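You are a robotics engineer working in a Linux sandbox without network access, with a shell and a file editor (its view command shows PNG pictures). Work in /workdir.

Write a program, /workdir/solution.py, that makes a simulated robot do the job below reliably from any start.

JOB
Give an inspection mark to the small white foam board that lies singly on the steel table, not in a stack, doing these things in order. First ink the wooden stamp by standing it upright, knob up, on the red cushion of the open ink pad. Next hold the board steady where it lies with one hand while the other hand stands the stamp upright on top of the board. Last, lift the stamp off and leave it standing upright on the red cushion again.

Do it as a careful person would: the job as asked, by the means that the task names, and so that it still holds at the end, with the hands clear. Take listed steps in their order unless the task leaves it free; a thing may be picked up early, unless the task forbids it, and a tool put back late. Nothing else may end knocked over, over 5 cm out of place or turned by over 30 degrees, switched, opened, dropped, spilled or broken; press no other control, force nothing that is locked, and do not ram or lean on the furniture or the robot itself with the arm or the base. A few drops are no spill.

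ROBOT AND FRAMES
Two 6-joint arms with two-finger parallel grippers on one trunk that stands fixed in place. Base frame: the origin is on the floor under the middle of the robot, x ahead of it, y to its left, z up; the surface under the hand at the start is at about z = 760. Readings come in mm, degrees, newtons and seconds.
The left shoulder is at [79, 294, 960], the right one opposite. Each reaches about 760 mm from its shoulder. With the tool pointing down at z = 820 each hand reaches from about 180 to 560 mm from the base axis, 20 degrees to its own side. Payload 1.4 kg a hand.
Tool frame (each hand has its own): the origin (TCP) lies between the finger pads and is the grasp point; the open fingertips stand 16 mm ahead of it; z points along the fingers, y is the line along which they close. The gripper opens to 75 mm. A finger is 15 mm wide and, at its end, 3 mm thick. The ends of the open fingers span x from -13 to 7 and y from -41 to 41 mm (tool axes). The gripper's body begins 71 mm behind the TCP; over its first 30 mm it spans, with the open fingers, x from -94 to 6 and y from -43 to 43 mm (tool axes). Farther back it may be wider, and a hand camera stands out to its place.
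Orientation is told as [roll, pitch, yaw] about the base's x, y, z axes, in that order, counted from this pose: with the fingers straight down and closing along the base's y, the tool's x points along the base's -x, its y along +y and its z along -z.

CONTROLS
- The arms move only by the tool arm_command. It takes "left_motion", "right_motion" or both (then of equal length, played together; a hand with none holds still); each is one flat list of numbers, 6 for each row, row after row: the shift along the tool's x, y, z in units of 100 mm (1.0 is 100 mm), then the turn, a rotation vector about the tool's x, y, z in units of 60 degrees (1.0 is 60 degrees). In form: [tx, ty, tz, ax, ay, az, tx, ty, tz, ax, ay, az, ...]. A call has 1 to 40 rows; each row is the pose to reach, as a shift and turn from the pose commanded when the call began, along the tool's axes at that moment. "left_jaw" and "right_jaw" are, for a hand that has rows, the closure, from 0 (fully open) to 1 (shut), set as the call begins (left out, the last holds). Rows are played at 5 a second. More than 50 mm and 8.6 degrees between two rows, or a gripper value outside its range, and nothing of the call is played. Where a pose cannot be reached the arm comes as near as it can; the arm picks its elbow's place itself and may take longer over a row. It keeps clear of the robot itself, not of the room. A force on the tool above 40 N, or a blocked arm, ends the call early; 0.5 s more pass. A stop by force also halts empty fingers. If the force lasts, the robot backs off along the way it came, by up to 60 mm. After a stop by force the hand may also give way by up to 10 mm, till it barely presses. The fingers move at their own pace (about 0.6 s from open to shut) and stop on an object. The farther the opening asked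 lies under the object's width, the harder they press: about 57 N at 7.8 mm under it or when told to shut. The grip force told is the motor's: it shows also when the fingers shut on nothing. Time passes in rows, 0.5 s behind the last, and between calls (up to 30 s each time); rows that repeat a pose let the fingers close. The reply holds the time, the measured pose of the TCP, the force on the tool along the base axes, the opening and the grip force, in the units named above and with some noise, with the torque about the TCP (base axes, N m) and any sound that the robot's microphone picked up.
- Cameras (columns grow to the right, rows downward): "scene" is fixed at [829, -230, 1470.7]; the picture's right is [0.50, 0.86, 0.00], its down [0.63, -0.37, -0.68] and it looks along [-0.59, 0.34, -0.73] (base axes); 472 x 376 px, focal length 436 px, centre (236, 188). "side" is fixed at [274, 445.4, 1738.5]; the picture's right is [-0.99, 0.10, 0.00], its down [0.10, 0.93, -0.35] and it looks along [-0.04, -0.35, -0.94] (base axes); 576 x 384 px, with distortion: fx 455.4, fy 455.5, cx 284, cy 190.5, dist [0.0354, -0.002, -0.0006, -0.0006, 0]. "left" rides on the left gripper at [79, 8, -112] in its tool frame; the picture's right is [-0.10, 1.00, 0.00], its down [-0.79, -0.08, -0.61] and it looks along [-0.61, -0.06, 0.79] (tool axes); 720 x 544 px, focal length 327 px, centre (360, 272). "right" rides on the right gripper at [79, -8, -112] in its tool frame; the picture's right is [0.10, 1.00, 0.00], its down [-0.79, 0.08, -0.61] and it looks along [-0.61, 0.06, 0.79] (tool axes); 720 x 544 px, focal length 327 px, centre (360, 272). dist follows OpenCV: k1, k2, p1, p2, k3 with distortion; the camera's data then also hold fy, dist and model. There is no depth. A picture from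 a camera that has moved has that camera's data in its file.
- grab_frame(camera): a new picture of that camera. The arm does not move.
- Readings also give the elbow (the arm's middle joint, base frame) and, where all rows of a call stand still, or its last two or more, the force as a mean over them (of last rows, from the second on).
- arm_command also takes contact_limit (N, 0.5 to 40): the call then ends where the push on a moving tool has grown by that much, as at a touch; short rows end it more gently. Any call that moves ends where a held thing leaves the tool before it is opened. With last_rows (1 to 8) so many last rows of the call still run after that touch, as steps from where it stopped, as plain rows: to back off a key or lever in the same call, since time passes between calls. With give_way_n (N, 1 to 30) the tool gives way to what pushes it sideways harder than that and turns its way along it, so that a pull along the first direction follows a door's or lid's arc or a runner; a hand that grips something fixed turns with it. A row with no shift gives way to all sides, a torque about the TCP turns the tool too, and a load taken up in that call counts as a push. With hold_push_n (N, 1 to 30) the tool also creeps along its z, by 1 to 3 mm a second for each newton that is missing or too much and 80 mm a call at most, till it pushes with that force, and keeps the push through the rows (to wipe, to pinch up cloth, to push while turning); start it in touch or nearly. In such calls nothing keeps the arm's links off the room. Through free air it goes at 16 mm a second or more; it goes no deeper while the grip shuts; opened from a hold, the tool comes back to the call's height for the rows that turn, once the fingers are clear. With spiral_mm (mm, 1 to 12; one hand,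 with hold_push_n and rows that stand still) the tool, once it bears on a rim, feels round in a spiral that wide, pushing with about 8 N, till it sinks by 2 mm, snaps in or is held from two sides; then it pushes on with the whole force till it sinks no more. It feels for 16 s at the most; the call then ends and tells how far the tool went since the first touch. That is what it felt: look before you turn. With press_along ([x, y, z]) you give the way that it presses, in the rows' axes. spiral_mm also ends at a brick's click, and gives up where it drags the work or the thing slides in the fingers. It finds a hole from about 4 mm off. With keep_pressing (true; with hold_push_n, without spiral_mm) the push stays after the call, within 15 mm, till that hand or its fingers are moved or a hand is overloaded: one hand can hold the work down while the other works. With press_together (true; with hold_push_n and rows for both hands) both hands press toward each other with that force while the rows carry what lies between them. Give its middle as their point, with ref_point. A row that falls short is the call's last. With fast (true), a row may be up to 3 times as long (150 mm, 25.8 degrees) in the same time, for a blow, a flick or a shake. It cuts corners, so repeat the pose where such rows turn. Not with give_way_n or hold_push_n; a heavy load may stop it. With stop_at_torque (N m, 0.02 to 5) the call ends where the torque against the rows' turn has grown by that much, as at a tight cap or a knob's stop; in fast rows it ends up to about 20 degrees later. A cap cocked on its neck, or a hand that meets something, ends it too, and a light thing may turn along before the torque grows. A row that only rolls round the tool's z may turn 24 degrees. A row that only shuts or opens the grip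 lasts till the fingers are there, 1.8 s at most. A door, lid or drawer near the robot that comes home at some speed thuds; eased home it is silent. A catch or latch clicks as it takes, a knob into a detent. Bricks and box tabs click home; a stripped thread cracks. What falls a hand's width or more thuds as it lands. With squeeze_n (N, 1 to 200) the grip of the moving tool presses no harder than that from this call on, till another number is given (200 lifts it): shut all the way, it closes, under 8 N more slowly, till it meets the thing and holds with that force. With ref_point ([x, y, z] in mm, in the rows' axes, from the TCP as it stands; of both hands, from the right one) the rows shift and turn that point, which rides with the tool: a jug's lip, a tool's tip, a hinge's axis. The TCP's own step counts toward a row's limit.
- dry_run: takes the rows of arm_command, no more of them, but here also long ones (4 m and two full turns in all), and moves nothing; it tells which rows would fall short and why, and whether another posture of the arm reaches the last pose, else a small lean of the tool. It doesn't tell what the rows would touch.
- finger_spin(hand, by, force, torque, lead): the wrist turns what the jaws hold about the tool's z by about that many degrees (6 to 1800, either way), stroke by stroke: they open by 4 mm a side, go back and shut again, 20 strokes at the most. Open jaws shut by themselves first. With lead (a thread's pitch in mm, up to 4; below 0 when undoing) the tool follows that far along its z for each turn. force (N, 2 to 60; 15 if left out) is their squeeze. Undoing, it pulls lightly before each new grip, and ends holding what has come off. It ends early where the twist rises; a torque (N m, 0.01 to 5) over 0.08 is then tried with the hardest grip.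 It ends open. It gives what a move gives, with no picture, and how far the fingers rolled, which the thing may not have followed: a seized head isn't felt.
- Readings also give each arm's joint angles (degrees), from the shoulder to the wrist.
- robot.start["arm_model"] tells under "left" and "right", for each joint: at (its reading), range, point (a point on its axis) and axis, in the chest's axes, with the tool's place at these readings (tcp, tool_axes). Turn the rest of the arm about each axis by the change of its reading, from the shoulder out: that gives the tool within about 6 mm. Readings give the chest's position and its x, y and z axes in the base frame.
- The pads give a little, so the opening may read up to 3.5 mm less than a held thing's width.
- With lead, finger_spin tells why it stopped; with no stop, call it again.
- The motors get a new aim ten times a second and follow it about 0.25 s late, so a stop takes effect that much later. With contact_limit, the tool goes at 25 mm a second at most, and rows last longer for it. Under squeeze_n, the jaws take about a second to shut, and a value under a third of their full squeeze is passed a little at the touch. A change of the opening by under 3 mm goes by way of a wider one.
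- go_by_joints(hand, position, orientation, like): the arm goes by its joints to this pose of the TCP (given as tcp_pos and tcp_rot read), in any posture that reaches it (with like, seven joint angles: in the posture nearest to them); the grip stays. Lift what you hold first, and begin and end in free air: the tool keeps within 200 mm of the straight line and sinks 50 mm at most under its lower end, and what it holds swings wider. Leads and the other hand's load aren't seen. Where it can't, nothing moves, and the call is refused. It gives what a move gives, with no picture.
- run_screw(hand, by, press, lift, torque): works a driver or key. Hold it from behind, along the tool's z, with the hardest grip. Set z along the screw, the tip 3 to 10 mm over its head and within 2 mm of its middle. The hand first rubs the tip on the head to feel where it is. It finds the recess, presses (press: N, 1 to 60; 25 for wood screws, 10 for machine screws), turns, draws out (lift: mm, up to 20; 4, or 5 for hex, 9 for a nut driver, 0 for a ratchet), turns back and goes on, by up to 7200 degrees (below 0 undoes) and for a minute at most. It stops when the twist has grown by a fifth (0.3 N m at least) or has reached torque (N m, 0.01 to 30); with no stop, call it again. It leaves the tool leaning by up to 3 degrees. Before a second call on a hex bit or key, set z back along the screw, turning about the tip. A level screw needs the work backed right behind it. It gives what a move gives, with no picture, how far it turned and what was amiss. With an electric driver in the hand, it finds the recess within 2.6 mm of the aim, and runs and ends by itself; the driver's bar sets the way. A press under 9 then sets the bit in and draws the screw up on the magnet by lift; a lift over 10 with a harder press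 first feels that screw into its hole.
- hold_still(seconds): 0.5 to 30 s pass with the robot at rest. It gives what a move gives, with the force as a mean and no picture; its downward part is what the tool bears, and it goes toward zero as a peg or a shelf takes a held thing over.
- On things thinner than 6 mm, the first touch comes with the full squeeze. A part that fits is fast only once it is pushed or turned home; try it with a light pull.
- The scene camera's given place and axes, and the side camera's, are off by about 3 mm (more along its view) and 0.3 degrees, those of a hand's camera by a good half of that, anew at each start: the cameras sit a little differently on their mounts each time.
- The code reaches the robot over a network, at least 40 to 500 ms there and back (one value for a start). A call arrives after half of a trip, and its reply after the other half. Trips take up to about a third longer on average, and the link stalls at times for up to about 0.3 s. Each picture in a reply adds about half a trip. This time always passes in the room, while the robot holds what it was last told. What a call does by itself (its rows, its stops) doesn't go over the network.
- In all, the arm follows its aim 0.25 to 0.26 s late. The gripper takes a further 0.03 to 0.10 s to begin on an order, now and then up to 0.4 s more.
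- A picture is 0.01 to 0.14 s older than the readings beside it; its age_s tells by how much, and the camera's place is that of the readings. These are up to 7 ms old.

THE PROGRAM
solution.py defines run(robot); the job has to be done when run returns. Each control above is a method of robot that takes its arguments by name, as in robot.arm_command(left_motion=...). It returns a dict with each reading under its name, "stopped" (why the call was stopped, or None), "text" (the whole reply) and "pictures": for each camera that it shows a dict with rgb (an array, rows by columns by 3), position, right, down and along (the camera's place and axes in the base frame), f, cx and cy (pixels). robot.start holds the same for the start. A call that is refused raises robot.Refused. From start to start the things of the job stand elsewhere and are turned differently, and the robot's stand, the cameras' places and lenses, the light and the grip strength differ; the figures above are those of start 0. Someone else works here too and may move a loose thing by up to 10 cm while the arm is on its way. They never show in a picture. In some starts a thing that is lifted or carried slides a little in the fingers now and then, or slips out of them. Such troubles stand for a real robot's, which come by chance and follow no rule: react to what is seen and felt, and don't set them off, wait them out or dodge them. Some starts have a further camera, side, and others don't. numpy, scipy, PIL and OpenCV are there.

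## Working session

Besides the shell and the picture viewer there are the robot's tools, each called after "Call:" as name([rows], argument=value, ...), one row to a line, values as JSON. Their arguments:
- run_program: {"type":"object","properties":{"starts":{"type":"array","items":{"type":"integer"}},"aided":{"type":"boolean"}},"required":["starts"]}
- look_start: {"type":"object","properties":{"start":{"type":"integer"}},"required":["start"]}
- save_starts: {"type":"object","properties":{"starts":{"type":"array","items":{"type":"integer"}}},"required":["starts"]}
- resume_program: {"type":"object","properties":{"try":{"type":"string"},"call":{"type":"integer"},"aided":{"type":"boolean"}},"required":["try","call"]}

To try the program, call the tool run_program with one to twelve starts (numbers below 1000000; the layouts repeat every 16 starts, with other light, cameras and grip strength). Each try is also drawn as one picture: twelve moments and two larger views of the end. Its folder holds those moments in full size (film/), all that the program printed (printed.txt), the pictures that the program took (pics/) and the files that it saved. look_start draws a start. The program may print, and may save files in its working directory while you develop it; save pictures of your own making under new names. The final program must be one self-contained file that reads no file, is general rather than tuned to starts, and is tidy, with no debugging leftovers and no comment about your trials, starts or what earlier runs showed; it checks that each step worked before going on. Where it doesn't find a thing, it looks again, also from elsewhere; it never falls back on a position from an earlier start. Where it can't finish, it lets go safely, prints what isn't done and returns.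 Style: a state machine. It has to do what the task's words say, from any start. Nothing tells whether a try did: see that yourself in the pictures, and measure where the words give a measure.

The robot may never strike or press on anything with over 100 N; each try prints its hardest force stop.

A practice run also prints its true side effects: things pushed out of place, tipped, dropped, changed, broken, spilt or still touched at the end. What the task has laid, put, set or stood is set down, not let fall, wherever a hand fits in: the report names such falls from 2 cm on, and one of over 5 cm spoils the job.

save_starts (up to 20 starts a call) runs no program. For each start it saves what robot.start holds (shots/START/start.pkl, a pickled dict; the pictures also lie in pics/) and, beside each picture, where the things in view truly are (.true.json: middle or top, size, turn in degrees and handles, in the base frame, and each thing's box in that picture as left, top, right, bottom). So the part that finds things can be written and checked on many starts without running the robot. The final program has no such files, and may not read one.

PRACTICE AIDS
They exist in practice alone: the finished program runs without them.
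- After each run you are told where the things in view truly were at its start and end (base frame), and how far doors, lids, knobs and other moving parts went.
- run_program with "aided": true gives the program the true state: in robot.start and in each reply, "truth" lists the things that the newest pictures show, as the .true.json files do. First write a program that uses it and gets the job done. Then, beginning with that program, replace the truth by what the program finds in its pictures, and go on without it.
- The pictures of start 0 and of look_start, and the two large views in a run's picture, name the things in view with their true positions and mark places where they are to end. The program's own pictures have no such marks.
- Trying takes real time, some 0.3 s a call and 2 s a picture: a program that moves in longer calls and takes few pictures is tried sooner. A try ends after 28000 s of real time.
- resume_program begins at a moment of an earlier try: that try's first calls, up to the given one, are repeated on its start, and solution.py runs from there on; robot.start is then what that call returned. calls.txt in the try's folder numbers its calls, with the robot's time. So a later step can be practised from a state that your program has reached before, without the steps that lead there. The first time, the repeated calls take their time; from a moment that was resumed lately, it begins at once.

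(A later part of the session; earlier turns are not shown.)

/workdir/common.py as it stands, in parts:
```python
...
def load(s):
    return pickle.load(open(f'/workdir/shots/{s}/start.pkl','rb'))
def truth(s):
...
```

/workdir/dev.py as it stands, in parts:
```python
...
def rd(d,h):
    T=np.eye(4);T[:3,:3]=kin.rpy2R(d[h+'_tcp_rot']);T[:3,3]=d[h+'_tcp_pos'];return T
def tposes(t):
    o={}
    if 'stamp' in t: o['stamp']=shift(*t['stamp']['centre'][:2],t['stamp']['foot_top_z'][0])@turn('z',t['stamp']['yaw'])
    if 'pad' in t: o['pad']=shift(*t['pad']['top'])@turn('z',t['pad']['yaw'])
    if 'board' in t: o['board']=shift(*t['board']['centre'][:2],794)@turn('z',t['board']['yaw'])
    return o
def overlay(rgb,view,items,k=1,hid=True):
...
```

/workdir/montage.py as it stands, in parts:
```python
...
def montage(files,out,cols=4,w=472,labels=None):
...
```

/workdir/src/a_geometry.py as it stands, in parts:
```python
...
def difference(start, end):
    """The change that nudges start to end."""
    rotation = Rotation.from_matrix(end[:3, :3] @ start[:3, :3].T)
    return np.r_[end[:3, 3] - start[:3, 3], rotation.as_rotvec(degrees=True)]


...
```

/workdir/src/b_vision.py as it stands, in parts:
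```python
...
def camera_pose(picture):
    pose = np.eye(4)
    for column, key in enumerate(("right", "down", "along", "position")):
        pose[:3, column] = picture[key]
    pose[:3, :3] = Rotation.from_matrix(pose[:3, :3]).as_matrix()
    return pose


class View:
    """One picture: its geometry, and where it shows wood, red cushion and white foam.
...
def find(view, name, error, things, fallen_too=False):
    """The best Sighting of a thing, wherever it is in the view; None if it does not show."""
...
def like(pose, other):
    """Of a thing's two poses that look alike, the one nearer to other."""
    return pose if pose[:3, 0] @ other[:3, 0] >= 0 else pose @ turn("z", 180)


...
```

```bash
cd /workdir; cat src/b_vision.py; cat dev.py; cat t_fixed.py; cat common.py; cat montage.py
```

```text
# ---------------------------------------------------------------- the things
# The stamp's origin is the middle of its foot, the pad's that of its cushion, the board's that
# of its top. Their x runs along their long side.

STAMP_HALF, CUSHION_HALF, BOARD_HALF = np.array([(29.0, 16.0), (48.0, 29.0), (76.5, 52.5)])
TRAY_HALF = np.array([55.0, 36.0])
STAMP_HEIGHT, KNOB_HEIGHT, KNOB_WIDTH = 77.0, 66.0, 30.0
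CUSHION_TOP, BOARD_TOP = TABLE + 14.0, TABLE + 34.0


def block(half, low, high):
    return corners((-half[0], half[0]), (-half[1], half[1]), (low, high))


def turned_part(*profile):
    angles = np.linspace(0, 2 * np.pi, 28, endpoint=False)
    return np.array([(r * np.cos(a), r * np.sin(a), z) for z, r in profile for a in angles])


STAMP_PARTS = [
    np.vstack([block(STAMP_HALF - (0, 1), 5.5, 21), block(STAMP_HALF - (1, 0), 5.5, 21),
               block(STAMP_HALF - 1, 4.5, 22)]),
    turned_part((22, 10.3), (35.5, 6.2)),
    turned_part((35.5, 6.2), (47, 7)),
    turned_part((47, 7), (61, 14.1), (67, 15), (71.5, 14), (77, 11.1))]
BOARD_FACE, BOARD_BODY = block(BOARD_HALF - 0.5, 0, 0), block(BOARD_HALF - 0.5, -34, 0)
CUSHION_FACE = block(CUSHION_HALF, 0, 0)

# face: convex parts that show the thing's colour; body: those that may; inside and outside:
# points that should and should not show it.
Shape = namedtuple("Shape", "face body inside outside")


def flat_shape(half, face, body):
    steps = np.linspace(-0.92, 0.92, 7)
    ring = [(x, y, 0) for x in steps * half[0] for y in (-half[1] - 7, half[1] + 7)]
    ring += [(x, y, 0) for y in steps * half[1] for x in (-half[0] - 7, half[0] + 7)]
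    return Shape([face], [body], corners(steps * half[0], steps * half[1], (0,)), np.array(ring))


SHAPES = {
    "stamp": Shape(STAMP_PARTS, STAMP_PARTS,
                   np.vstack([corners((-26, -13, 0, 13, 26), (-13, 0, 13), (8, 20)),
                              corners((-8, 8), (-8, 8), (60, 66, 73)),
                              corners((0,), (0,), (30, 36, 42, 48, 54))]), np.empty((0, 3))),
    "pad": flat_shape(CUSHION_HALF, CUSHION_FACE, CUSHION_FACE),
    "board": flat_shape(BOARD_HALF, BOARD_FACE, BOARD_BODY)}

# How the stamp can rest on a surface: upright, on a long side, on an end.
UPRIGHT = np.eye(4)
FALLEN = [shift(z=16) @ turn("x", 90), shift(z=29.5) @ turn("y", 106)]
WORK_AREA = np.array([[150.0, -480.0], [760.0, 520.0]])


def within(pose, half, points):
    """How far points lie inside a level rectangle; negative outside it."""
    local = (points[..., :2] - pose[:2, 3]) @ pose[:2, :2]
    return (half - np.abs(local)).min(-1)


def surface_under(points, things):
    """Height of what the stamp would rest on at these points."""
    height = np.full(points.shape[:-1], TABLE)
    for name, half, top in (("pad", TRAY_HALF, CUSHION_TOP), ("board", BOARD_HALF, BOARD_TOP)):
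        if name in things:
            height = np.where(within(things[name], half, points) > 0, top, height)
    return height


# ---------------------------------------------------------------- seeing

Sighting = namedtuple("Sighting", "pose error quality")

# Standard deviations: shifts in mm, then turns in degrees.
ANYWHERE_LEVEL = np.array([60, 60, 0.5, 0.5, 0.5, 40])
ANYWHERE_LOOSE = np.array([60, 60, 4, 10, 10, 40])
AS_KNOWN = np.array([4, 4, 0.5, 0.5, 0.5, 2])
IN_FINGERS = np.array([6, 6, 6, 10, 10, 10])
EXACT = np.full(6, 0.01)
HAND_SLANT = np.array([0.01, 0.01, 3, 3, 3, 0.01])
HAND_DRIFT = np.array([3, 3, 3, 2.5, 2.5, 2.5])


def camera_pose(picture):
    pose = np.eye(4)
    for column, key in enumerate(("right", "down", "along", "position")):
        pose[:3, column] = picture[key]
    pose[:3, :3] = Rotation.from_matrix(pose[:3, :3]).as_matrix()
    return pose


class View:
    """One picture: its geometry, and where it shows wood, red cushion and white foam.

    For a hand camera, mount is its pose in the tool frame, and error is the change that nudges
    the tool's pose as read to its true pose.
    """

    def __init__(self, picture, grey=None, mount=None, opening=0.0):
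        self.on_hand = mount is not None
        self.mount = mount if self.on_hand else np.eye(4)
        self.tool = camera_pose(picture) @ np.linalg.inv(self.mount)
        self.focal = np.array([picture["f"], picture.get("fy") or picture["f"]], float)
        self.centre = np.array([picture["cx"], picture["cy"]], float) - 0.5
        self.distortion = np.array(picture.get("dist", np.zeros(5)), float)
        image = cv2.GaussianBlur(np.asarray(picture["rgb"], np.float32), (0, 0), 0.7)
        self.size = np.array(image.shape[1::-1])
        self.hidden = np.zeros(image.shape[:2], bool)
        if self.on_hand:
            self.hidden = self.silhouette(self._gripper(opening), self.tool, np.zeros(6))
        self.grey = self._table_colour(image) if grey is None else grey
        red, green, blue = cv2.split(image / self.grey.astype(np.float32))
        warm, yellow = np.log((red + 0.05) / (green + 0.05)), np.log((green + 0.05) / (blue + 0.05))
        self.masks = {
            "stamp": (warm > 0.1) & (warm < 0.62) & (yellow > 0.1) & (warm + yellow > 0.3),
            "pad": (warm > 0.62) & (yellow < 0.25) & (red > 0.35),
            "board": (green > 1.35) & (warm + yellow < -0.04) & (warm + yellow > -0.35)}
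        self.signals = {"stamp": red - blue - (red - green - 1.6 * (green - blue)).clip(0),
                        "pad": red - green - 1.2 * (green - blue).clip(0),
                        "board": blue / 2}
        self.not_table = (green > 1.6) | (np.hypot(warm, yellow) > 0.17)

    @staticmethod
    def _gripper(opening):
        inner = opening / 2
        finger = np.vstack([corners((-5, 2), (inner, inner + 3), (16,)),
                            corners((-40, 6), (inner, inner + 31), (-52,))])
        body = corners((-94, 6), (-inner - 33, inner + 33), (-52, -100))
        return [finger, finger * (1, -1, 1), body, corners((-74, -6), (-45, 45), (-60, -140))]

    def _table_colour(self, image):
        table = corners(np.arange(220, 650, 12), np.arange(-400, 400, 12), (TABLE,))
        pixels = self.project(table, np.zeros(6))
        column, row = pixels[self.shows(pixels)].round().astype(int).T
        return np.median(image[row, column], 0)

    def project(self, points, error):
        camera = nudged(self.tool, error) @ self.mount
        local = (points - camera[:3, 3]) @ camera[:3, :3]
        flat = local[..., :2] / np.maximum(local[..., 2:], 5.0)
        if self.distortion.any():
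            k1, k2, p1, p2, k3 = self.distortion
            x, y = np.moveaxis(flat.clip(-2, 2), -1, 0)
            square = x * x + y * y
            radial = 1 + square * (k1 + square * (k2 + square * k3))
            flat = np.stack([x * radial + 2 * p1 * x * y + p2 * (square + 2 * x * x),
                             y * radial + 2 * p2 * x * y + p1 * (square + 2 * y * y)], -1)
        return flat * self.focal + self.centre

    def point_at(self, pixel, height, error):
        """Where the pixel's ray comes down to that height, and how far away; None if never."""
        camera = nudged(self.tool, error) @ self.mount
        ray = camera[:3, :3] @ np.r_[(pixel - self.centre) / self.focal, 1]
        depth = (height - camera[2, 3]) / min(ray[2], -1e-6)
        return (camera[:3, 3] + depth * ray, depth) if 0 < depth < 2500 else None

    def sample(self, image, pixels):
        column, row = np.moveaxis(pixels.clip(0, self.size - 1).round().astype(int), -1, 0)
        return image[row, column]

    def shows(self, pixels):
        return ((pixels > 3) & (pixels < self.size - 4)).all(-1) & ~self.sample(self.hidden, pixels)

    def silhouette(self, parts, pose, error):
        mask = np.zeros(self.size[::-1], np.uint8)
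        for part in parts:
            pixels = self.project(place(pose, part), error).clip(-8000, 8000)
            cv2.fillConvexPoly(mask, cv2.convexHull((pixels * 8).astype(np.int32)), 1, shift=3)
        return mask > 0

    def covered(self, name):
        """Pixels that tell nothing about this thing, since something stands before it."""
        return self.hidden if name == "stamp" else self.hidden | grown(self.masks["stamp"], 3)


def grown(mask, pixels):
    kernel = cv2.getStructuringElement(cv2.MORPH_ELLIPSE, (2 * pixels + 1, 2 * pixels + 1))
    return cv2.dilate(mask.astype(np.uint8), kernel) > 0


def outline(view, parts, pose, error):
    """Points (in the thing's frame) along the outline of convex parts, with outward normals."""
    rims = []
    for part in parts:
        pixels = view.project(place(pose, part), error)
        hull = cv2.convexHull(pixels.astype(np.float32), returnPoints=False)[:, 0]
        sides = np.roll(pixels[hull], -1, 0) - pixels[hull]
        lengths = np.linalg.norm(sides, axis=1) + 1e-9
        rims.append((part[hull], pixels[hull], sides[:, ::-1] * (1, -1) / lengths[:, None], lengths))
    spacing = max(2.0, sum(rim[3].sum() for rim in rims) / 250)
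    points, normals = [], []
    for rim in rims:
        vertices, _, outward, lengths = rim
        starts = np.r_[0, np.cumsum(lengths)]
        along = np.arange(spacing / 2, starts[-1], spacing)
        side = np.searchsorted(starts, along) - 1
        share = ((along - starts[side]) / lengths[side])[:, None]
        samples = vertices[side] * (1 - share) + np.roll(vertices, -1, 0)[side] * share
        beside = view.project(place(pose, samples), error) + 1.5 * outward[side]
        free = np.ones(len(side), bool)
        for other in rims:
            if other is not rim:
                free &= ((beside[:, None] - other[1]) * other[2]).sum(-1).max(1) > 0
        points.append(samples[free])
        normals.append(outward[side][free])
    return np.vstack(points), np.vstack(normals)


def find_edges(view, name, pixels, normals, reach):
    """For each pixel, the spot along its normal where the thing's colour ends, if there is one."""
    offsets = np.arange(-reach - 3, reach + 3.1, 0.5)
    lines = (pixels[:, None] + normals[:, None] * offsets[:, None]).astype(np.float32)
    signal = cv2.remap(view.signals[name], lines, None, cv2.INTER_LINEAR,
                       borderMode=cv2.BORDER_REPLICATE)
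    inside = view.sample(view.masks[name], lines)
    offsets = offsets[6:-6]
    drop = signal[:, 4:-8] - signal[:, 8:-4]
    inner_edge = inside[:, 12:] * (0.4 if name == "board" else 0.9)
    score = drop * inside[:, :-12] * (1 - inner_edge) * np.exp(-0.5 * (offsets / (reach + 1)) ** 2)
    rows, best = np.arange(len(pixels)), score.argmax(1).clip(1, len(offsets) - 2)
    before, peak, after = (drop[rows, best + step] for step in (-1, 0, 1))
    fine = ((before - after) / np.minimum(2 * (before - 2 * peak + after), -1e-6)).clip(-1, 1)
    edges = pixels + normals * (offsets[best] + fine / 2)[:, None]
    return edges, (score[rows, best] > 0.03) & view.shows(edges)


def fit(view, name, start, expected, spread, error_spread, reaches=(14, 10, 7, 5, 3, 2, 2)):
    """Fit a thing's pose and the hand's error to the edges; start and expected are Sightings."""
    shape, pose, error = SHAPES[name], start.pose, start.error
    covered = view.covered(name)
    stiffness = 1 / np.r_[spread, error_spread] ** 2
    for reach in reaches:
        points, normals = outline(view, shape.face, pose, error)
        if len(points) < 10:
            return Sighting(pose, error, 0.0)

        def pixels(change):
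            return view.project(place(nudged(pose, change[:6]), points), error + change[6:])

        now = pixels(np.zeros(12))
        edges, found = find_edges(view, name, now, normals, reach)
        found &= ~view.sample(covered, edges + 2 * normals)
        slopes = np.array([((pixels(0.01 * step) - now) * normals).sum(1) / 0.01
                           for step in np.eye(12)]).T
        misses = ((edges - now) * normals).sum(1)
        pull = np.r_[difference(pose, expected.pose), expected.error - error] * stiffness
        change = np.zeros(12)
        for _ in range(4):
            weights = 0.4 * found / (1 + ((misses - slopes @ change) / (0.25 * reach)) ** 2)
            change = np.linalg.solve(slopes.T @ (slopes * weights[:, None]) + np.diag(stiffness),
                                     slopes.T @ (weights * misses) + pull)
        pose, error = nudged(pose, change[:6]), error + change[6:]
    return Sighting(pose, error, fit_quality(view, name, pose, error))


def fit_quality(view, name, pose, error):
    """1 where colour fills the outline, stops at it and the whole is in view; down to 0."""
    shape, mask, covered = SHAPES[name], view.masks[name], view.covered(name)
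    points, normals = outline(view, shape.face, pose, error)
    pixels = view.project(place(pose, points), error)
    seen = view.shows(pixels) & ~view.sample(covered, pixels + 2 * normals)
    face = view.silhouette(shape.face, pose, error) & ~covered
    if seen.sum() < 10 or not face.any():
        return 0.0
    edges, found = find_edges(view, name, pixels, normals, 4)
    slack = 1.2 if name != "board" else 1.2 + len(points) / 150
    support = (found & (np.linalg.norm(edges - pixels, axis=1) < slack))[seen].mean()
    body = grown(view.silhouette(shape.body, pose, error), 2)
    ring = grown(body, 4) & ~body & ~covered
    spill = mask[ring].mean() if ring.any() else 1.0
    return max(0.0, (support + mask[face].mean()) / 2 - 1.5 * spill - 0.3 * (1 - seen.mean()))


def rough_poses(view, name, error, things, rests):
    """Poses on the table in which the thing would best explain the patches of its colour."""
    shape, mask = SHAPES[name], view.masks[name]
    evidence = np.where(view.covered(name), 0.0, mask * 2.0 - 1)
    evidence = np.pad(evidence[1:-1, 1:-1], 1).astype(np.float32)
    evidence = cv2.GaussianBlur(evidence, (0, 0), 3.0 if view.on_hand else 1.0)
    heights = {"stamp": (TABLE, CUSHION_TOP, BOARD_TOP), "pad": (CUSHION_TOP,),
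               "board": (BOARD_TOP,)}[name]
    size = np.ptp(shape.inside, axis=0).max()
    steps = np.linspace(-0.3, 0.3, 9) * size
    _, _, stats, middles = cv2.connectedComponentsWithStats(grown(mask, 1).astype(np.uint8))
    patches = [i for i in 1 + np.argsort(-stats[1:, cv2.CC_STAT_AREA])[:12]]
    ranked = []
    for patch, height, rest in itertools.product(patches, heights, rests):
        middle = place(rest, shape.inside).mean(0)
        hit = view.point_at(middles[patch], height + middle[2], error)
        if hit is None or (hit[0][:2] < WORK_AREA[0]).any() or (hit[0][:2] > WORK_AREA[1]).any():
            continue
        if not 0.05 < stats[patch, cv2.CC_STAT_AREA] / (size * view.focal[0] / hit[1]) ** 2 < 4:
            continue
        x, y, yaw = corners(steps, steps, range(0, 180 if rest is UPRIGHT else 360, 12)).T
        poses = (shift(hit[0][0] + x, hit[0][1] + y, height) @ turn("z", yaw)
                 @ shift(-middle[0], -middle[1]) @ rest)
        score = view.sample(evidence, view.project(place(poses, shape.inside), error)).mean(1)
        if len(shape.outside):
            around = view.sample(evidence, view.project(place(poses, shape.outside), error))
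            score -= around.clip(0).mean(1)
        if name == "stamp":
            below = surface_under(place(poses, np.array([(0.0, 0.0, 20.0)]))[:, 0], things)
            score[below != height] = -1
        for _ in range(2):
            best = score.argmax()
            ranked.append((score[best], len(ranked), poses[best]))
            score[np.abs(wrap(yaw - yaw[best], 180 if rest is UPRIGHT else 360)) < 30] = -1
    return [pose for score, _, pose in sorted(ranked, reverse=True)[:2 + 2 * len(rests)] if score > 0]


def find(view, name, error, things, fallen_too=False):
    """The best Sighting of a thing, wherever it is in the view; None if it does not show."""
    spread = ANYWHERE_LOOSE if fallen_too else ANYWHERE_LEVEL
    guesses = rough_poses(view, name, error, things, [UPRIGHT] + FALLEN * fallen_too)
    known = things.get(name)
    best = Sighting(None, error, 0.0)
    for guess in ([] if known is None else [known]) + guesses:
        start = Sighting(guess, error, 0.0)
        if view.on_hand:
            sighting = fit(view, name, start, start, spread, HAND_SLANT)
        else:
            sighting = fit(view, name, start, start, spread, EXACT, (5, 4, 3, 2, 2))
        best = max(best, sighting, key=lambda each: each.quality)
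        if best.quality > 0.88:
            break
    if best.quality < 0.5:
        return None
    if view.on_hand and known is not None:
        pose = like(best.pose, known)
        distance, angle = gap(pose, known)
        if distance < 20 and angle < 9:
            spread = np.r_[AS_KNOWN[:2], spread[2:5], AS_KNOWN[5]]
            return fit(view, name, best._replace(pose=pose), Sighting(settled(known), error, 0.0),
                       spread, HAND_DRIFT, (3, 2))
    return best


def like(pose, other):
    """Of a thing's two poses that look alike, the one nearer to other."""
    return pose if pose[:3, 0] @ other[:3, 0] >= 0 else pose @ turn("z", 180)


def settled(pose):
    """The pose made level, if it nearly is."""
    return shift(*pose[:3, 3]) @ turn("z", heading(pose)) if lean(pose) < 4 else pose
import glob
for f in sorted(glob.glob('/workdir/src/*.py')): exec(compile(open(f).read(),f,'exec'))
from common import load,truth
from montage import montage
import pickle,time,kin
np.set_printoptions(precision=1,suppress=True,linewidth=170,floatmode='fixed',sign=' ')
def rd(d,h):
    T=np.eye(4);T[:3,:3]=kin.rpy2R(d[h+'_tcp_rot']);T[:3,3]=d[h+'_tcp_pos'];return T
def tposes(t):
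    o={}
    if 'stamp' in t: o['stamp']=shift(*t['stamp']['centre'][:2],t['stamp']['foot_top_z'][0])@turn('z',t['stamp']['yaw'])
    if 'pad' in t: o['pad']=shift(*t['pad']['top'])@turn('z',t['pad']['yaw'])
    if 'board' in t: o['board']=shift(*t['board']['centre'][:2],794)@turn('z',t['board']['yaw'])
    return o
def overlay(rgb,view,items,k=1,hid=True):
    im=cv2.resize(np.ascontiguousarray(rgb[...,::-1]),None,fx=k,fy=k,interpolation=cv2.INTER_CUBIC)
    for name,s in items:
        if s is None: continue
        P,n=outline(view,SHAPES[name].face,s.pose,s.error)
        for u in view.project(place(s.pose,P),s.error): cv2.circle(im,tuple(((u+.5)*k).clip(-5000,5000).astype(int)),1,(0,255,0),-1)
    if hid: cv2.drawContours(im,cv2.findContours(cv2.resize(view.hidden.astype(np.uint8),None,fx=k,fy=k),cv2.RETR_LIST,cv2.CHAIN_APPROX_NONE)[0],-1,(255,0,255),1)
    return im
from dev import *
import sys
E={}
t0=time.time()
for s in range(int(sys.argv[1]),int(sys.argv[2])):
    d=load(s);T=tposes(truth(s))
    for c in ('scene','side'):
        if c not in d['pictures']: continue
        v=View(d['pictures'][c]);things={}
        for n in ('board','pad','stamp'):
            r=find(v,n,np.zeros(6),things)
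            if r is None: print(s,c,n,'none');continue
            things[n]=r.pose;e=difference(T[n],like(r.pose,T[n]));E.setdefault((c,n),[]).append(np.r_[np.hypot(*e[:2]),abs(e[5]),r.quality*100])
            if np.hypot(*e[:2])>14 or abs(e[5])>6 or r.quality<.65: print(s,c,n,e,round(r.quality,2))
for k,v in E.items(): print(k,*np.percentile(v,[5,50,95],axis=0).T)
print(time.time()-t0)
import pickle,json,glob,numpy as np
def load(s):
    return pickle.load(open(f'/workdir/shots/{s}/start.pkl','rb'))
def truth(s):
    t=json.load(open(f'/workdir/shots/{s}/pics/000_scene.true.json'))['things']
    o={}
    for x in t:
        if x['name']=='inspection stamp': o['stamp']=x
        if x['name']=='ink pad' and 'top' in x: o['pad']=x
        if x['name']=='white foam block': o['board']=x
    return o
import sys,cv2,numpy as np
def montage(files,out,cols=4,w=472,labels=None):
    ims=[]
    for i,f in enumerate(files):
        im=cv2.imread(f) if isinstance(f,str) else f
        im=cv2.resize(im,(w,int(im.shape[0]*w/im.shape[1])),interpolation=cv2.INTER_AREA if w<im.shape[1] else cv2.INTER_CUBIC)
        if labels: cv2.putText(im,str(labels[i]),(4,16),0,0.55,(0,255,255),1)
        ims.append(im)
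    h=max(i.shape[0] for i in ims)
    ims=[np.pad(i,((0,h-i.shape[0]),(0,0),(0,0))) for i in ims]
    while len(ims)%cols: ims.append(np.zeros_like(ims[0]))
    cv2.imwrite(out,np.vstack([np.hstack(ims[i:i+cols]) for i in range(0,len(ims),cols)]))
```

```bash
cd /workdir; cat explib.py; cat an7.py; ls runs; ls runs/004_start2 runs/004_start2/pics | head -50
```

```text
import pickle,time
class Rob:
    def __init__(s,robot):
        s.r=robot;s.last=robot.start;s.log=[('start',{},s.strip(robot.start))]
        s.cmd={h:s.pose(h) for h in SIDE}
    def strip(s,r):
        r=dict(r)
        if 'pictures' in r: r['pictures']={c:{k:v for k,v in p.items() if k!='rgb'} for c,p in r['pictures'].items()}
        return r
    def call(s,name,**k):
        r=getattr(s.r,name)(**k)
        s.log.append((name,k,s.strip(r)))
        if 'left_tcp_pos' in r: s.last=r
        return r
    def pose(s,h): return np.array(s.last[h+'_tcp_pos']),rpy2R(s.last[h+'_tcp_rot'])
    def rows(s,h,p,R,step=30,turn=6,extra=0):
        p0,R0=s.cmd[h]
        d=R0.T@(np.array(p,float)-p0);v=Ro.from_matrix(R0.T@R).as_rotvec(degrees=True)
        n=int(max(1,np.ceil(np.linalg.norm(d)/step),np.ceil(np.linalg.norm(v)/turn)))
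        return [float(x) for i in range(1,n+1+extra) for x in np.r_[d/100,v/60]*min(1,i/n)]
    def go(s,h,p,R,step=30,extra=0,tag='',**k):
        r=s.call('arm_command',**{h+'_motion':s.rows(h,p,R,step,extra=extra)},**k)
        s.cmd[h]=(np.array(p,float),R)
        s.show(h,tag)
        return r
    def show(s,h,tag=''):
        p,R=s.cmd[h];r=s.last
        q,Q=s.pose(h)
        print(len(s.log)-1,tag,h,'t',r['time'],'cmd',p.round(1),'err',(q-p).round(1),'rot',Ro.from_matrix(Q@R.T).as_rotvec(degrees=True).round(1),'F',r[h+'_ft_force'],'w',r[h+'_grip_width'],r[h+'_finger_force'],r['stopped'],list(r.get('pictures',[])))
    def save(s): pickle.dump(s.log,open('log.pkl','wb'))
def things(r):
    o={}
    t=r['truth'];t=t['things'] if isinstance(t,dict) else t
    for x in t:
        if x['name']=='inspection stamp': o['stamp']=x
        if x['name']=='ink pad' and 'top' in x: o['pad']=x
        if x['name']=='white foam block': o['board']=x
    return o
def settle(b,h,p,R,n=3,tag=''):
    for i in range(n):
        q,Q=b.pose(h);c,C=b.cmd[h]
        if i==0: b.go(h,p,R,tag=tag)
        else:
            if np.linalg.norm(q-p)<1.2: break
            b.go(h,c+(p-q),R@Q.T@C,tag=tag)
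def snap(b,cam,tag=''):
    r=b.call('grab_frame',camera=cam)
    b.shots=getattr(b,'shots',[]);b.shots.append(dict(tag=tag,cam=cam,pic=r['pictures'][cam],read=b.strip(b.last),truth=things(r) if 'truth' in r else None))
    if 'truth' in r: print('  snap',cam,tag,{k:(v.get('centre',v.get('top')),v['yaw'],v.get('tilt')) for k,v in things(r).items()})
    return r
def saveall(b):
    b.save();pickle.dump(getattr(b,'shots',[]),open('shots.pkl','wb'))
exec(open('src/a_geometry.py').read())
from common import *
import time
np.set_printoptions(precision=1,suppress=True,linewidth=170)
def grid(*a): return np.array(list(itertools.product(*a)),float)
for s in range(16):
    t=truth(s);B=shift(*t['board']['centre'][:2],794)@turn('z',t['board']['yaw']);t0=time.time()
    for rolls in [(0,),(-80,-40,0,40,80)]:
        g=grid((-30,-15,0,15,30),(-8,8),range(-100,20,10),(15,25,35,45))
        T=shift(*place(B,np.c_[g[:,:2],g[:,0]*0+66]).T)@aim(g[:,2],g[:,3])@shift(4,0,8);q=joints_for('left',T);c=strain(q)+((g[:,3]-25)/25)**2+(g[:,0]/50)**2
        ok=np.isfinite(c);g,q,c=g[ok],q[ok],c[ok];C,r=arm_balls('left',q,50)
        pts=[(x,y) for x in (-58,58) for y in(-34,0,34)]+[(x,y) for x in (-25,25) for y in(-36,36)]
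        h=grid(range(len(pts)),range(-20,110,10),(10,20,30,40,50,60),rolls)
        P=np.array(pts)[h[:,0].astype(int)]
        H=shift(*place(B,np.c_[P,P[:,0]*0]).T)@aim(h[:,1],h[:,2])@turn('z',h[:,3])@shift(2,0,-16);hq=joints_for('right',H);hc=strain(hq)+((h[:,2]-25)/40)**2
        ok=np.isfinite(hc);h,hq,hc,P=h[ok],hq[ok],hc[ok],P[ok];HC,hr=arm_balls('right',hq,0)
        low=(HC[...,2]-hr);far=np.linalg.norm(HC-place(B,np.c_[P,P[:,0]*0])[:,None],axis=-1)>55
        ok=np.where(far,low,999).min(1)>818;h,hq,hc,P,HC=h[ok],hq[ok],hc[ok],P[ok],HC[ok]
        best=(np.inf,)
        for i in np.argsort(c)[:150]:
            if c[i]+hc.min()>best[0]: break
            foot=place(B,np.r_[g[i,:2],10][None])
            room=room_between((HC[:,8:],hr[8:]),(np.r_[C[i,8:],foot],np.r_[r[8:],33]));tot=c[i]+hc+(np.clip(35-room,0,None)/12)**2;j=tot.argmin()
            if tot[j]<best[0]: best=(tot[j].round(1),g[i],q[i][2].round(),P[j],h[j,1:],hq[j][2].round(),room[j].round())
        print(s,*best)
003_start2
004_start2
004_start8
006_start13
runs/004_start2:
calls.txt
film
film.png
log.pkl
pics
printed.txt
shots.pkl
solution.py

runs/004_start2/pics:
000_left.json
000_left.png
000_right.json
000_right.png
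000_scene.json
000_scene.png
000_side.json
000_side.png
003_right.json
003_right.png
006_right.json
006_right.png
008_right.json
008_right.png
010_right.json
010_right.png
013_right.json
013_right.png
015_right.json
015_right.png
017_right.json
017_right.png
020_right.json
020_right.png
024_right.json
024_right.png
025_scene.json
025_scene.png
027_right.json
027_right.png
030_right.json
030_right.png
031_scene.json
031_scene.png
043_right.json
043_right.png
046_right.json
046_right.png
049_right.json
```

```bash
cd /workdir; python -c "
from montage import *
montage([f'start0/pics/000_{c}.png' for c in ('scene','side','left','right')],'view/s0.png',2,700)
montage([f'shots/{s}/pics/000_scene.png' for s in range(16)],'view/all.png',4,472,list(range(16)))
"; cat shots/0/pics/000_scene.true.json | head -c 2500
```

```text
{"time_s": 0.0, "things": [{"name": "inspection stamp", "centre": [221.0, -30.0, 798.0], "size": [58.0, 32.0, 77.0], "yaw": 1.0, "tilt": 0, "foot_top_z": [760.0, 837.0], "box": [160, 173, 186, 211]}, {"name": "ink pad", "top": [307.0, 349.0, 774.0], "size": [96.0, 58.0], "yaw": -102.0}, {"name": "white foam block", "centre": [443.0, -60.0, 777.0], "size": [153.0, 105.0, 34.0], "yaw": 117.0, "tilt": 0, "foot_top_z": [760.0, 794.0], "box": [158, 234, 256, 333]}, {"name": "ink pad", "centre": [342.0, 342.0, 768.0], "size": [110.0, 144.0, 16.0], "yaw": -102.0, "tilt": 0, "foot_top_z": [760.0, 776.0], "box": [309, 145, 382, 201]}, {"name": "count key", "centre": [439.0, -208.0, 797.0], "handles": [[439.0, -208.0, 802.0]], "moves": "slides", "axis": [0.0, 0.0, -1.0], "now": -0.0, "shut_open": [0.0, 5.0], "box": [120, 304, 137, 319]}, {"name": "zero key", "centre": [439.0, -247.0, 797.0], "handles": [[439.0, -247.0, 802.0]], "moves": "slides", "axis": [0.0, 0.0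, -1.0], "now": -0.0, "shut_open": [0.0, 5.0], "box": [100, 317, 111, 328]}, {"name": "tally counter", "centre": [455.0, -225.0, 783.0], "size": [84.0, 80.0, 46.0], "yaw": -90.0, "tilt": 0, "foot_top_z": [760.0, 806.0], "box": [93, 298, 158, 367]}, {"name": "second hooked bottom flap", "centre": [493.0, 458.0, 789.0], "handles": [[472.0, 452.0, 790.0]], "moves": "turns", "axis": [0.14, 0.99, 0.0], "pivot": [515.0, 471.0, 787.0], "now": 3.7, "shut_open": [90.0, 0.0], "box": [415, 180, 428, 199]}, {"name": "second hooked bottom flap", "centre": [480.0, 456.0, 773.0], "handles": [[458.0, 453.0, 774.0]], "moves": "turns", "axis": [0.28, 0.96, 0.0], "pivot": [503.0, 466.0, 773.0], "now": 2.5, "shut_open": [90.0, 0.0], "box": [408, 181, 420, 198]}, {"name": "second hooked bottom flap", "centre": [491.0, 460.0, 786.0], "handles": [[470.0, 453.0, 787.0]], "moves": "turns", "axis": [0.14, 0.99, 0.0], "pivot": [513.0, 472.0, 784.0], "now": 3.5, "shut_open": [90.0, 0.0]}, {"name": "second hooked bottom flap", "centre": [490.0, 462.0, 783.0], "handles": [[469.0, 455.0, 784.0]], "moves": "turns", "axis": [0.14, 0.99, 0.0], "pivot": [512.0, 474.0, 782.0], "now": 2.7, "shut_open": [90.0, 0.0]}, {"name": "second hooked bottom flap", "centre": [509.0, 457.0, 791.0], "handles": [[488.0, 449.0, 792.0]], "moves": "turns", "axis": [0.05, 1.0, 0.0], "pivot": [529.0, 471.0, 790.0], "now": 2.5, "shut_open": [90.0, 0.0], "box": [420, 184, 435, 203]}, {"name": "second hooked bottom flap", "centre": [489.0, 463.0, 779.0], "handles": 
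```

View /workdir/view/s0.png

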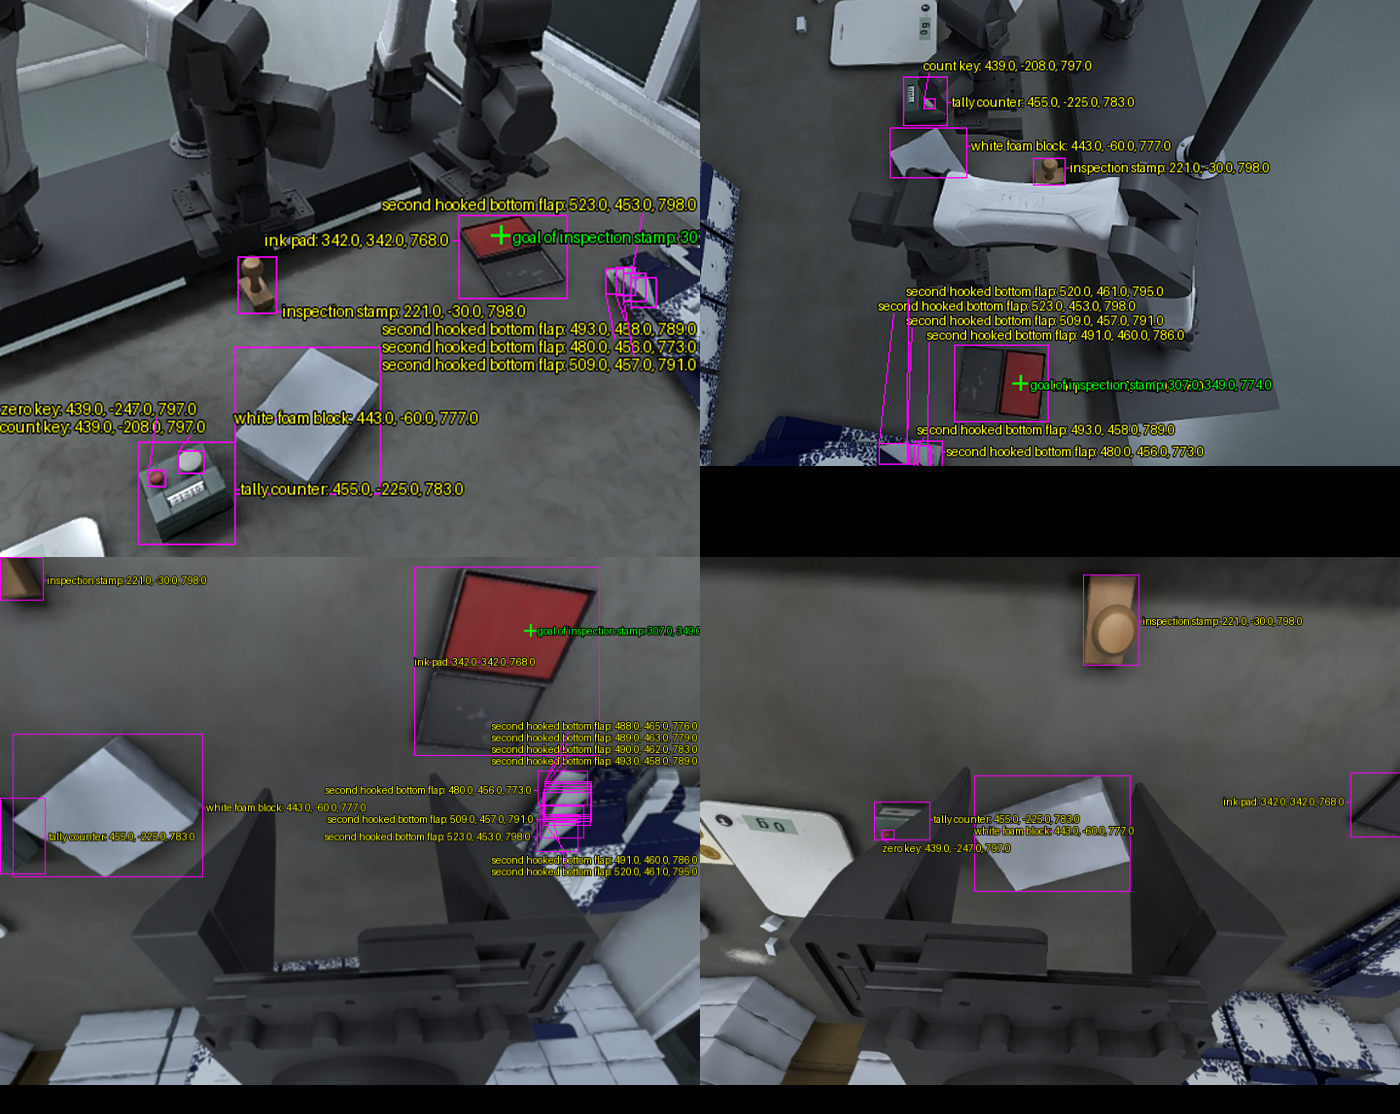

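View /workdir/view/all.png

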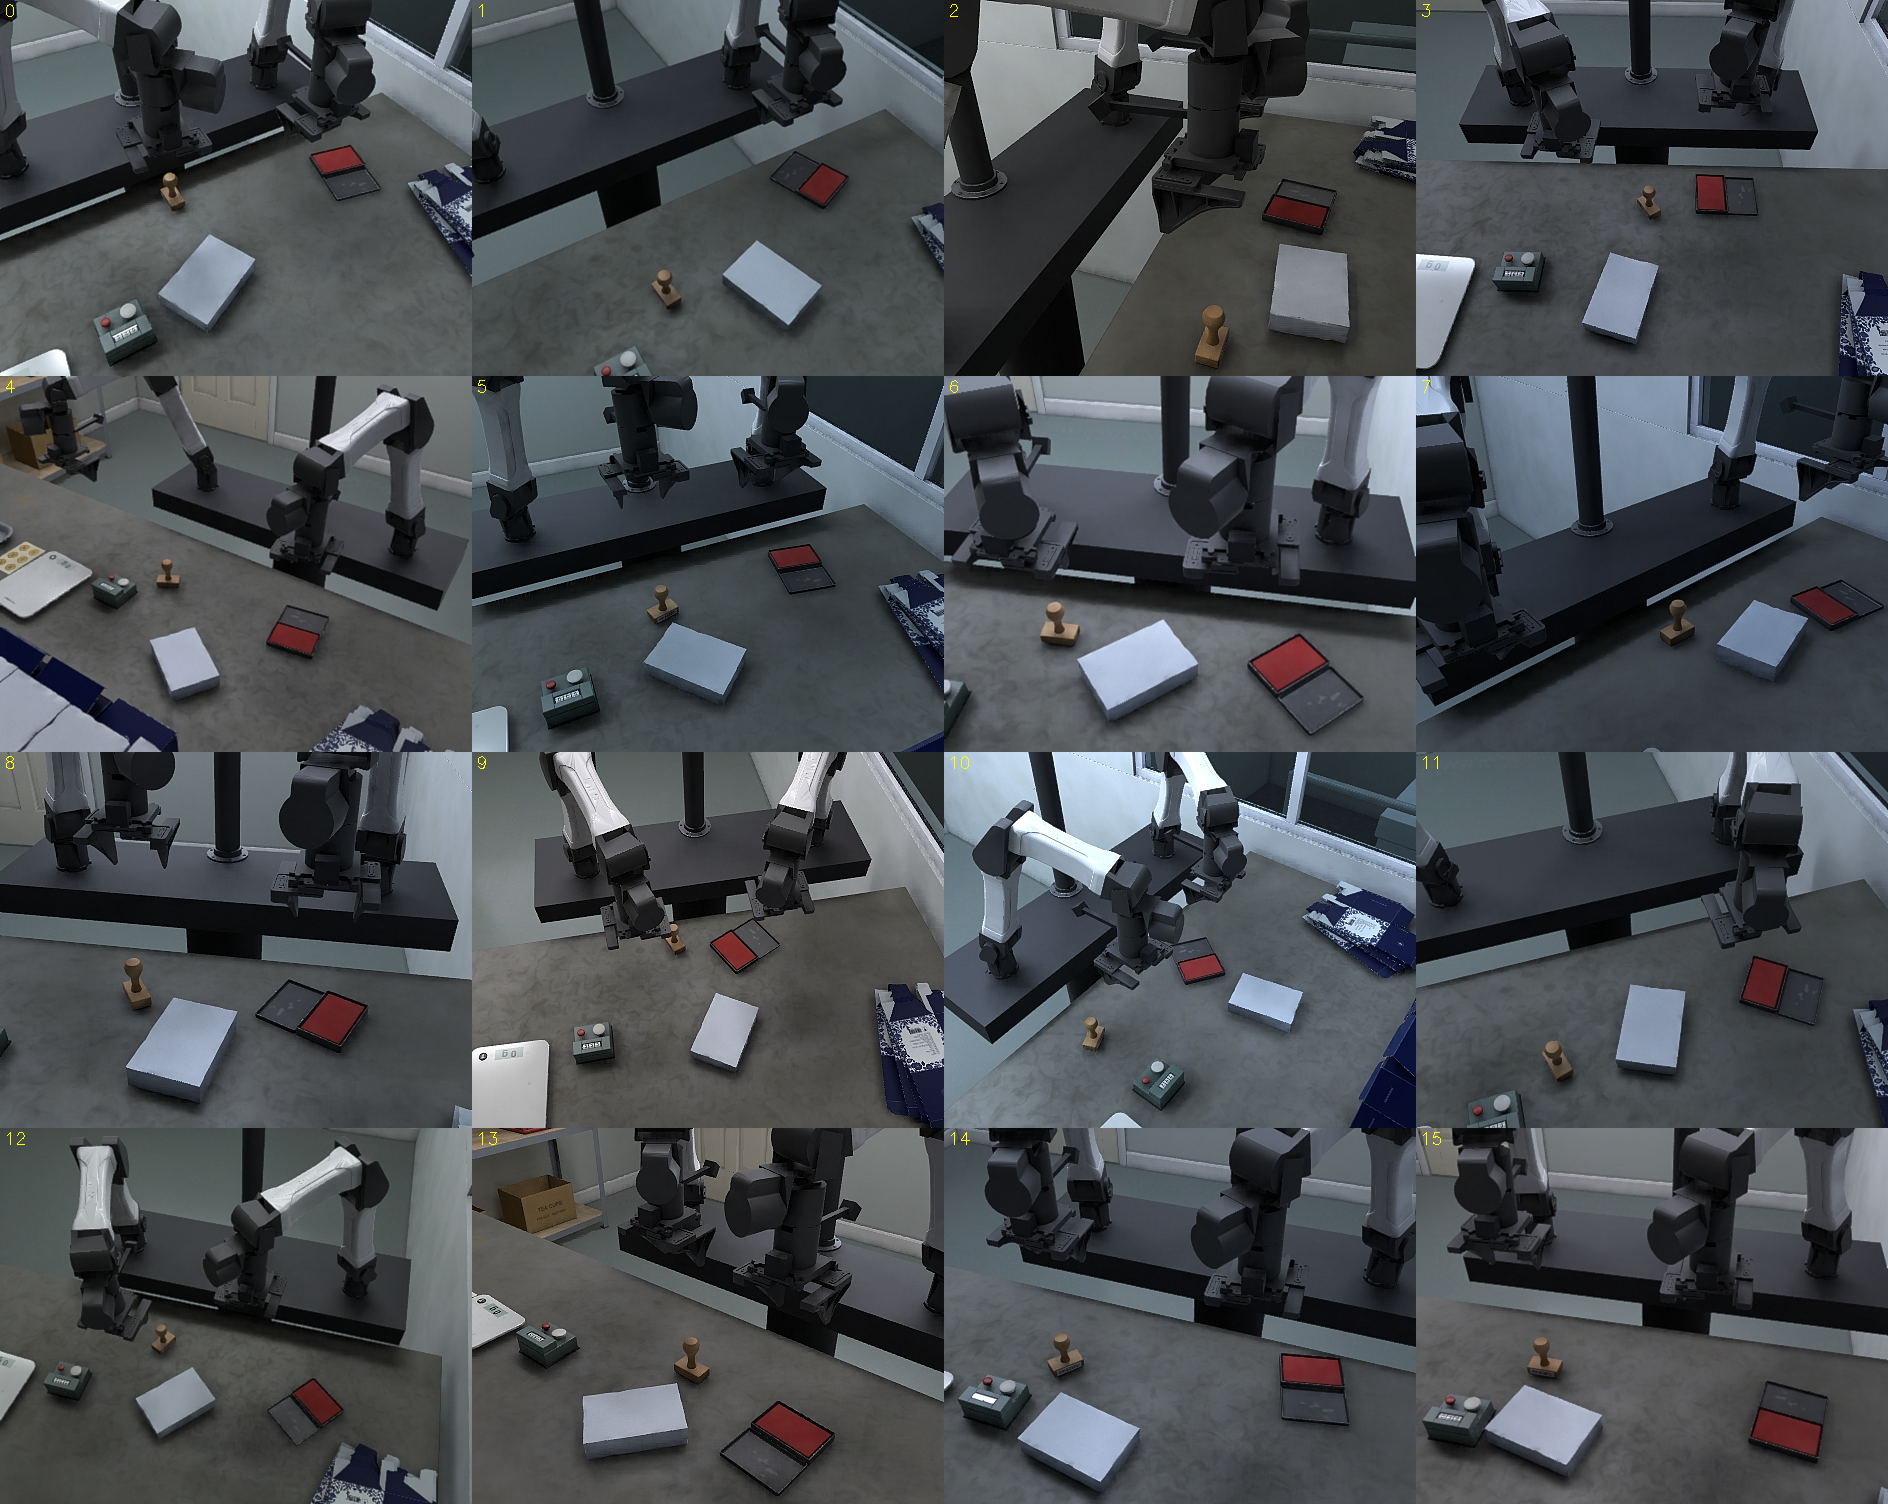

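```bash
cd /workdir; cat > t_hand.py <<'EOF'
from dev import *
import sys
s=int(sys.argv[1])
S=pickle.load(open(f'runs/004_start{s}/shots.pkl','rb'));d=load(s);T0=tposes(truth(s))
mount={h:np.linalg.inv(rd(d,h))@camera_pose(d['pictures'][h]) for h in HANDS}
grey={h:View(d['pictures'][h],None,mount[h],75).grey for h in HANDS}
print(grey)
ims=[];lab=[];err={h:np.zeros(6) for h in HANDS}
for x in S:
    c=x['cam']
    if c not in HANDS: continue
    v=View(x['pic'],grey[c],mount[c],x['read'][c+'_grip_width'])
    name='pad' if x['tag'].startswith('pad') else 'board' if x['tag'].startswith('board') else 'stamp'
    t0=time.time()
    things=dict(T0)
    if x['truth'] and name in x['truth']: things.update(tposes({name:x['truth'][name]}))
    if x['tag'] in('closed','lift','pressed'):
        st=Sighting(things['stamp'],err[c],0);r=fit(v,'stamp',st,st,IN_FINGERS,EXACT)
    else: r=find(v,name,err[c],things)
    if r is None: print(x['tag'],'none')
    else:
        err[c]=r.error
        print(x['tag'],c,'d',difference(things[name],like(r.pose,things[name])),'err',r.error,'q',round(r.quality,2),round(time.time()-t0,2),x['truth'] and x['truth'].get(name,{}).get('tilt'))
    ims.append(overlay(x['pic']['rgb'],v,[(name,r)]));lab.append(x['tag'])
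montage(ims,f'view/h{s}.png',4,480,lab)
EOF
python t_hand.py 2; python t_hand.py 8
```

```text
{'left': array([ 67.0,  66.2,  61.2], dtype=float32), 'right': array([ 76.4,  75.9,  70.9], dtype=float32)}
hi right d [-0.3  0.3 -0.1  0.1 -0.0  0.3] err [ 0.2 -0.2  2.8 -2.8  0.2 -0.5] q 0.98 0.15 0
0 0 60 right d [-1.7 -0.1 -0.0  0.0 -0.1 -0.1] err [ 1.1 -0.1  2.9 -3.1  0.1 -0.3] q 0.97 0.14 0
40 20 50 right d [ 0.7  1.7  0.0 -0.1  0.0  0.1] err [ 0.7 -1.1  2.2 -3.1  0.4 -0.4] q 0.99 0.15 0
40 40 50 right d [ 1.0  0.6  0.1 -0.0  0.0  0.3] err [ 0.2 -1.4 -0.8 -2.9  0.8 -0.8] q 0.95 0.15 0
0 45 50 right d [-0.4  0.8 -0.0 -0.0 -0.0  0.4] err [ 0.4 -1.9 -0.3 -2.3  0.7 -1.3] q 0.95 0.14 0
-40 35 50 right d [-1.3  1.1 -0.1 -0.0 -0.0 -0.1] err [ 1.1 -2.5  2.7 -2.3  0.1 -1.3] q 0.98 0.16 0
-40 10 50 right d [-0.7 -0.6  0.0  0.0 -0.0 -0.3] err [ 1.5 -2.2  2.2 -2.8  0.1 -0.8] q 0.97 0.16 0
0 25 50 right d [ 0.5  0.4  0.0 -0.0 -0.0  0.1] err [ 1.3 -2.4  1.1 -2.7  0.5 -1.0] q 0.99 0.14 0
pre right d [ 0.0  0.9 -0.0 -0.0  0.0  0.2] err [ 1.3 -2.9  1.4 -2.9  0.6 -1.2] q 0.98 0.14 0
closed right d [-1.1  2.7  1.6  1.9  1.5  0.1] err [ 1.3 -2.9  1.4 -2.9  0.6 -1.2] q 0.88 0.07 2
lift right d [-1.3  1.5  1.7  1.4  2.2  0.1] err [ 1.3 -2.9  1.4 -2.9  0.6 -1.2] q 0.89 0.07 3
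pressed right d [-8.2  0.4  3.0 -0.6 12.2 -0.3] err [ 1.3 -2.9  1.4 -2.9  0.6 -1.2] q 0.87 0.07 11
open right d [ 0.1  1.0  0.0 -0.0  0.0  0.1] err [ 1.2 -3.5  0.8 -2.9  0.4 -1.3] q 0.99 0.15 0
end right d [-0.1 -0.2 -0.0  0.0 -0.0 -0.0] err [ 1.2 -3.4  1.5 -2.7  0.4 -1.2] q 0.97 0.15 0
pad 0 10 150 left d [ 2.3  2.1  0.3 -0.0  0.2 -0.4] err [ -1.3  -1.2 -12.3  -0.8  -2.3   0.6] q 0.99 0.11 None
pad 0 30 90 left d [-4.0 -0.6 -0.1  0.0 -0.1  0.1] err [ 1.0 -0.8 -8.7 -1.6 -0.5  0.4] q 0.93 0.1 None
pad 40 30 90 left d [-2.6 -3.2  0.0  0.1 -0.1  0.1] err [ 2.4  1.0 -9.7 -2.3 -0.3  0.3] q 0.93 0.1 None
pad -40 30 90 left d [ 0.1  3.8 -0.1 -0.1  0.0 -0.0] err [ 2.4 -1.2 -5.7 -1.1 -0.3  0.3] q 0.91 0.1 None
board 0 35 150 left d [-1.1  0.9  0.1 -0.0 -0.1  0.3] err [ 3.0 -1.7 -7.8 -1.4  0.9 -0.2] q 0.75 0.31 0
board 0 35 100 left d [ 3.5 -3.3 -0.2  0.1  0.1  0.2] err [ 1.0  0.2 -1.1 -1.4  1.0 -0.5] q 0.88 0.29 0
{'left': array([ 58.9,  61.8,  64.9], dtype=float32), 'right': array([ 66.8,  68.4,  68.2], dtype=float32)}
hi right d [-1.8  0.9 -0.0  0.0 -0.1 -1.2] err [ 1.0 -0.5  0.9 -2.4 -0.1  1.9] q 0.99 0.15 0
0 0 60 right d [-1.9  0.5 -0.0 -0.1 -0.1 -0.6] err [ 2.1 -0.8  1.4 -1.5  0.4  2.8] q 0.97 0.14 0
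40 20 50 right d [-0.6 -0.4  0.0  0.0  0.0 -0.1] err [ 2.4 -0.6  0.5 -2.0 -0.5  3.0] q 0.97 0.15 0
40 40 50 right d [-0.3 -0.5  0.0  0.0  0.0  0.2] err [ 2.5 -0.3 -0.1 -2.1 -1.1  2.7] q 0.96 0.15 0
0 45 50 right d [-0.7  1.9  0.0 -0.0 -0.0  0.2] err [ 2.9 -1.4 -0.5 -3.2 -0.7  2.4] q 0.86 0.3 0
-40 35 50 right d [-0.2  2.8 -0.1 -0.1 -0.1 -1.1] err [ 3.0 -2.9  1.6 -2.3  1.1  4.2] q 0.77 0.28 0
-40 10 50 right d [ 0.4  0.8 -0.0 -0.1  0.0 -0.5] err [ 2.8 -3.4  2.0 -1.0  0.9  5.0] q 0.88 0.13 0
0 25 50 right d [-0.6  0.4  0.0  0.0  0.0  0.9] err [ 3.1 -3.6  0.9 -2.3 -0.3  3.5] q 0.99 0.14 0
pre right d [-0.3 -0.1  0.0  0.0 -0.0  0.3] err [ 3.3 -3.6  0.4 -2.4 -0.3  3.0] q 0.98 0.14 0
closed right d [-1.1  1.4  1.0  2.7  1.6  0.1] err [ 3.3 -3.6  0.4 -2.4 -0.3  3.0] q 0.93 0.07 3
lift right d [-1.3  0.9  1.6  1.8  2.6  0.1] err [ 3.3 -3.6  0.4 -2.4 -0.3  3.0] q 0.93 0.07 4
pressed right d [-0.0 -0.9 -1.4 -0.2  0.2  0.4] err [ 3.3 -3.6  0.4 -2.4 -0.3  3.0] q 0.93 0.06 0
open right d [ 0.4 -0.5  0.0  0.0  0.0  0.1] err [ 3.0 -3.3 -0.1 -2.5 -0.2  2.9] q 0.99 0.15 0
end right d [ 0.4 -0.4 -0.0  0.0  0.0  0.1] err [ 2.8 -3.1  0.9 -2.5 -0.2  2.7] q 0.99 0.15 0
pad 0 10 150 left d [ 0.1 -1.5  0.4  0.1  0.1  1.2] err [ -0.0   0.8 -13.7   0.2  -1.6  -1.9] q 1.0 0.1 None
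pad 0 30 90 left d [-4.3  0.7 -0.1 -0.1 -0.1  0.3] err [  2.4   0.4 -11.3   1.7  -0.2  -2.4] q 0.92 0.1 None
pad 40 30 90 left d [-2.4 -3.4 -0.0  0.1 -0.1  0.3] err [  3.8   2.3 -10.1   1.4   0.8  -2.9] q 0.85 0.19 None
pad -40 30 90 left d [-1.3  5.7  0.0 -0.1  0.0  0.0] err [  4.5  -0.9 -10.2   1.4  -0.3  -2.8] q 0.91 0.1 None
board 0 35 150 left d [-0.4 -4.7 -0.1  0.1  0.0 -0.6] err [ 4.8  1.8 -6.1  1.6 -0.5 -2.1] q 0.84 0.29 0
board 0 35 100 left d [ 1.0 -2.4 -0.1  0.0  0.0 -0.3] err [ 4.2  3.1 -4.3  2.4 -0.7 -1.7] q 0.87 0.28 0
```

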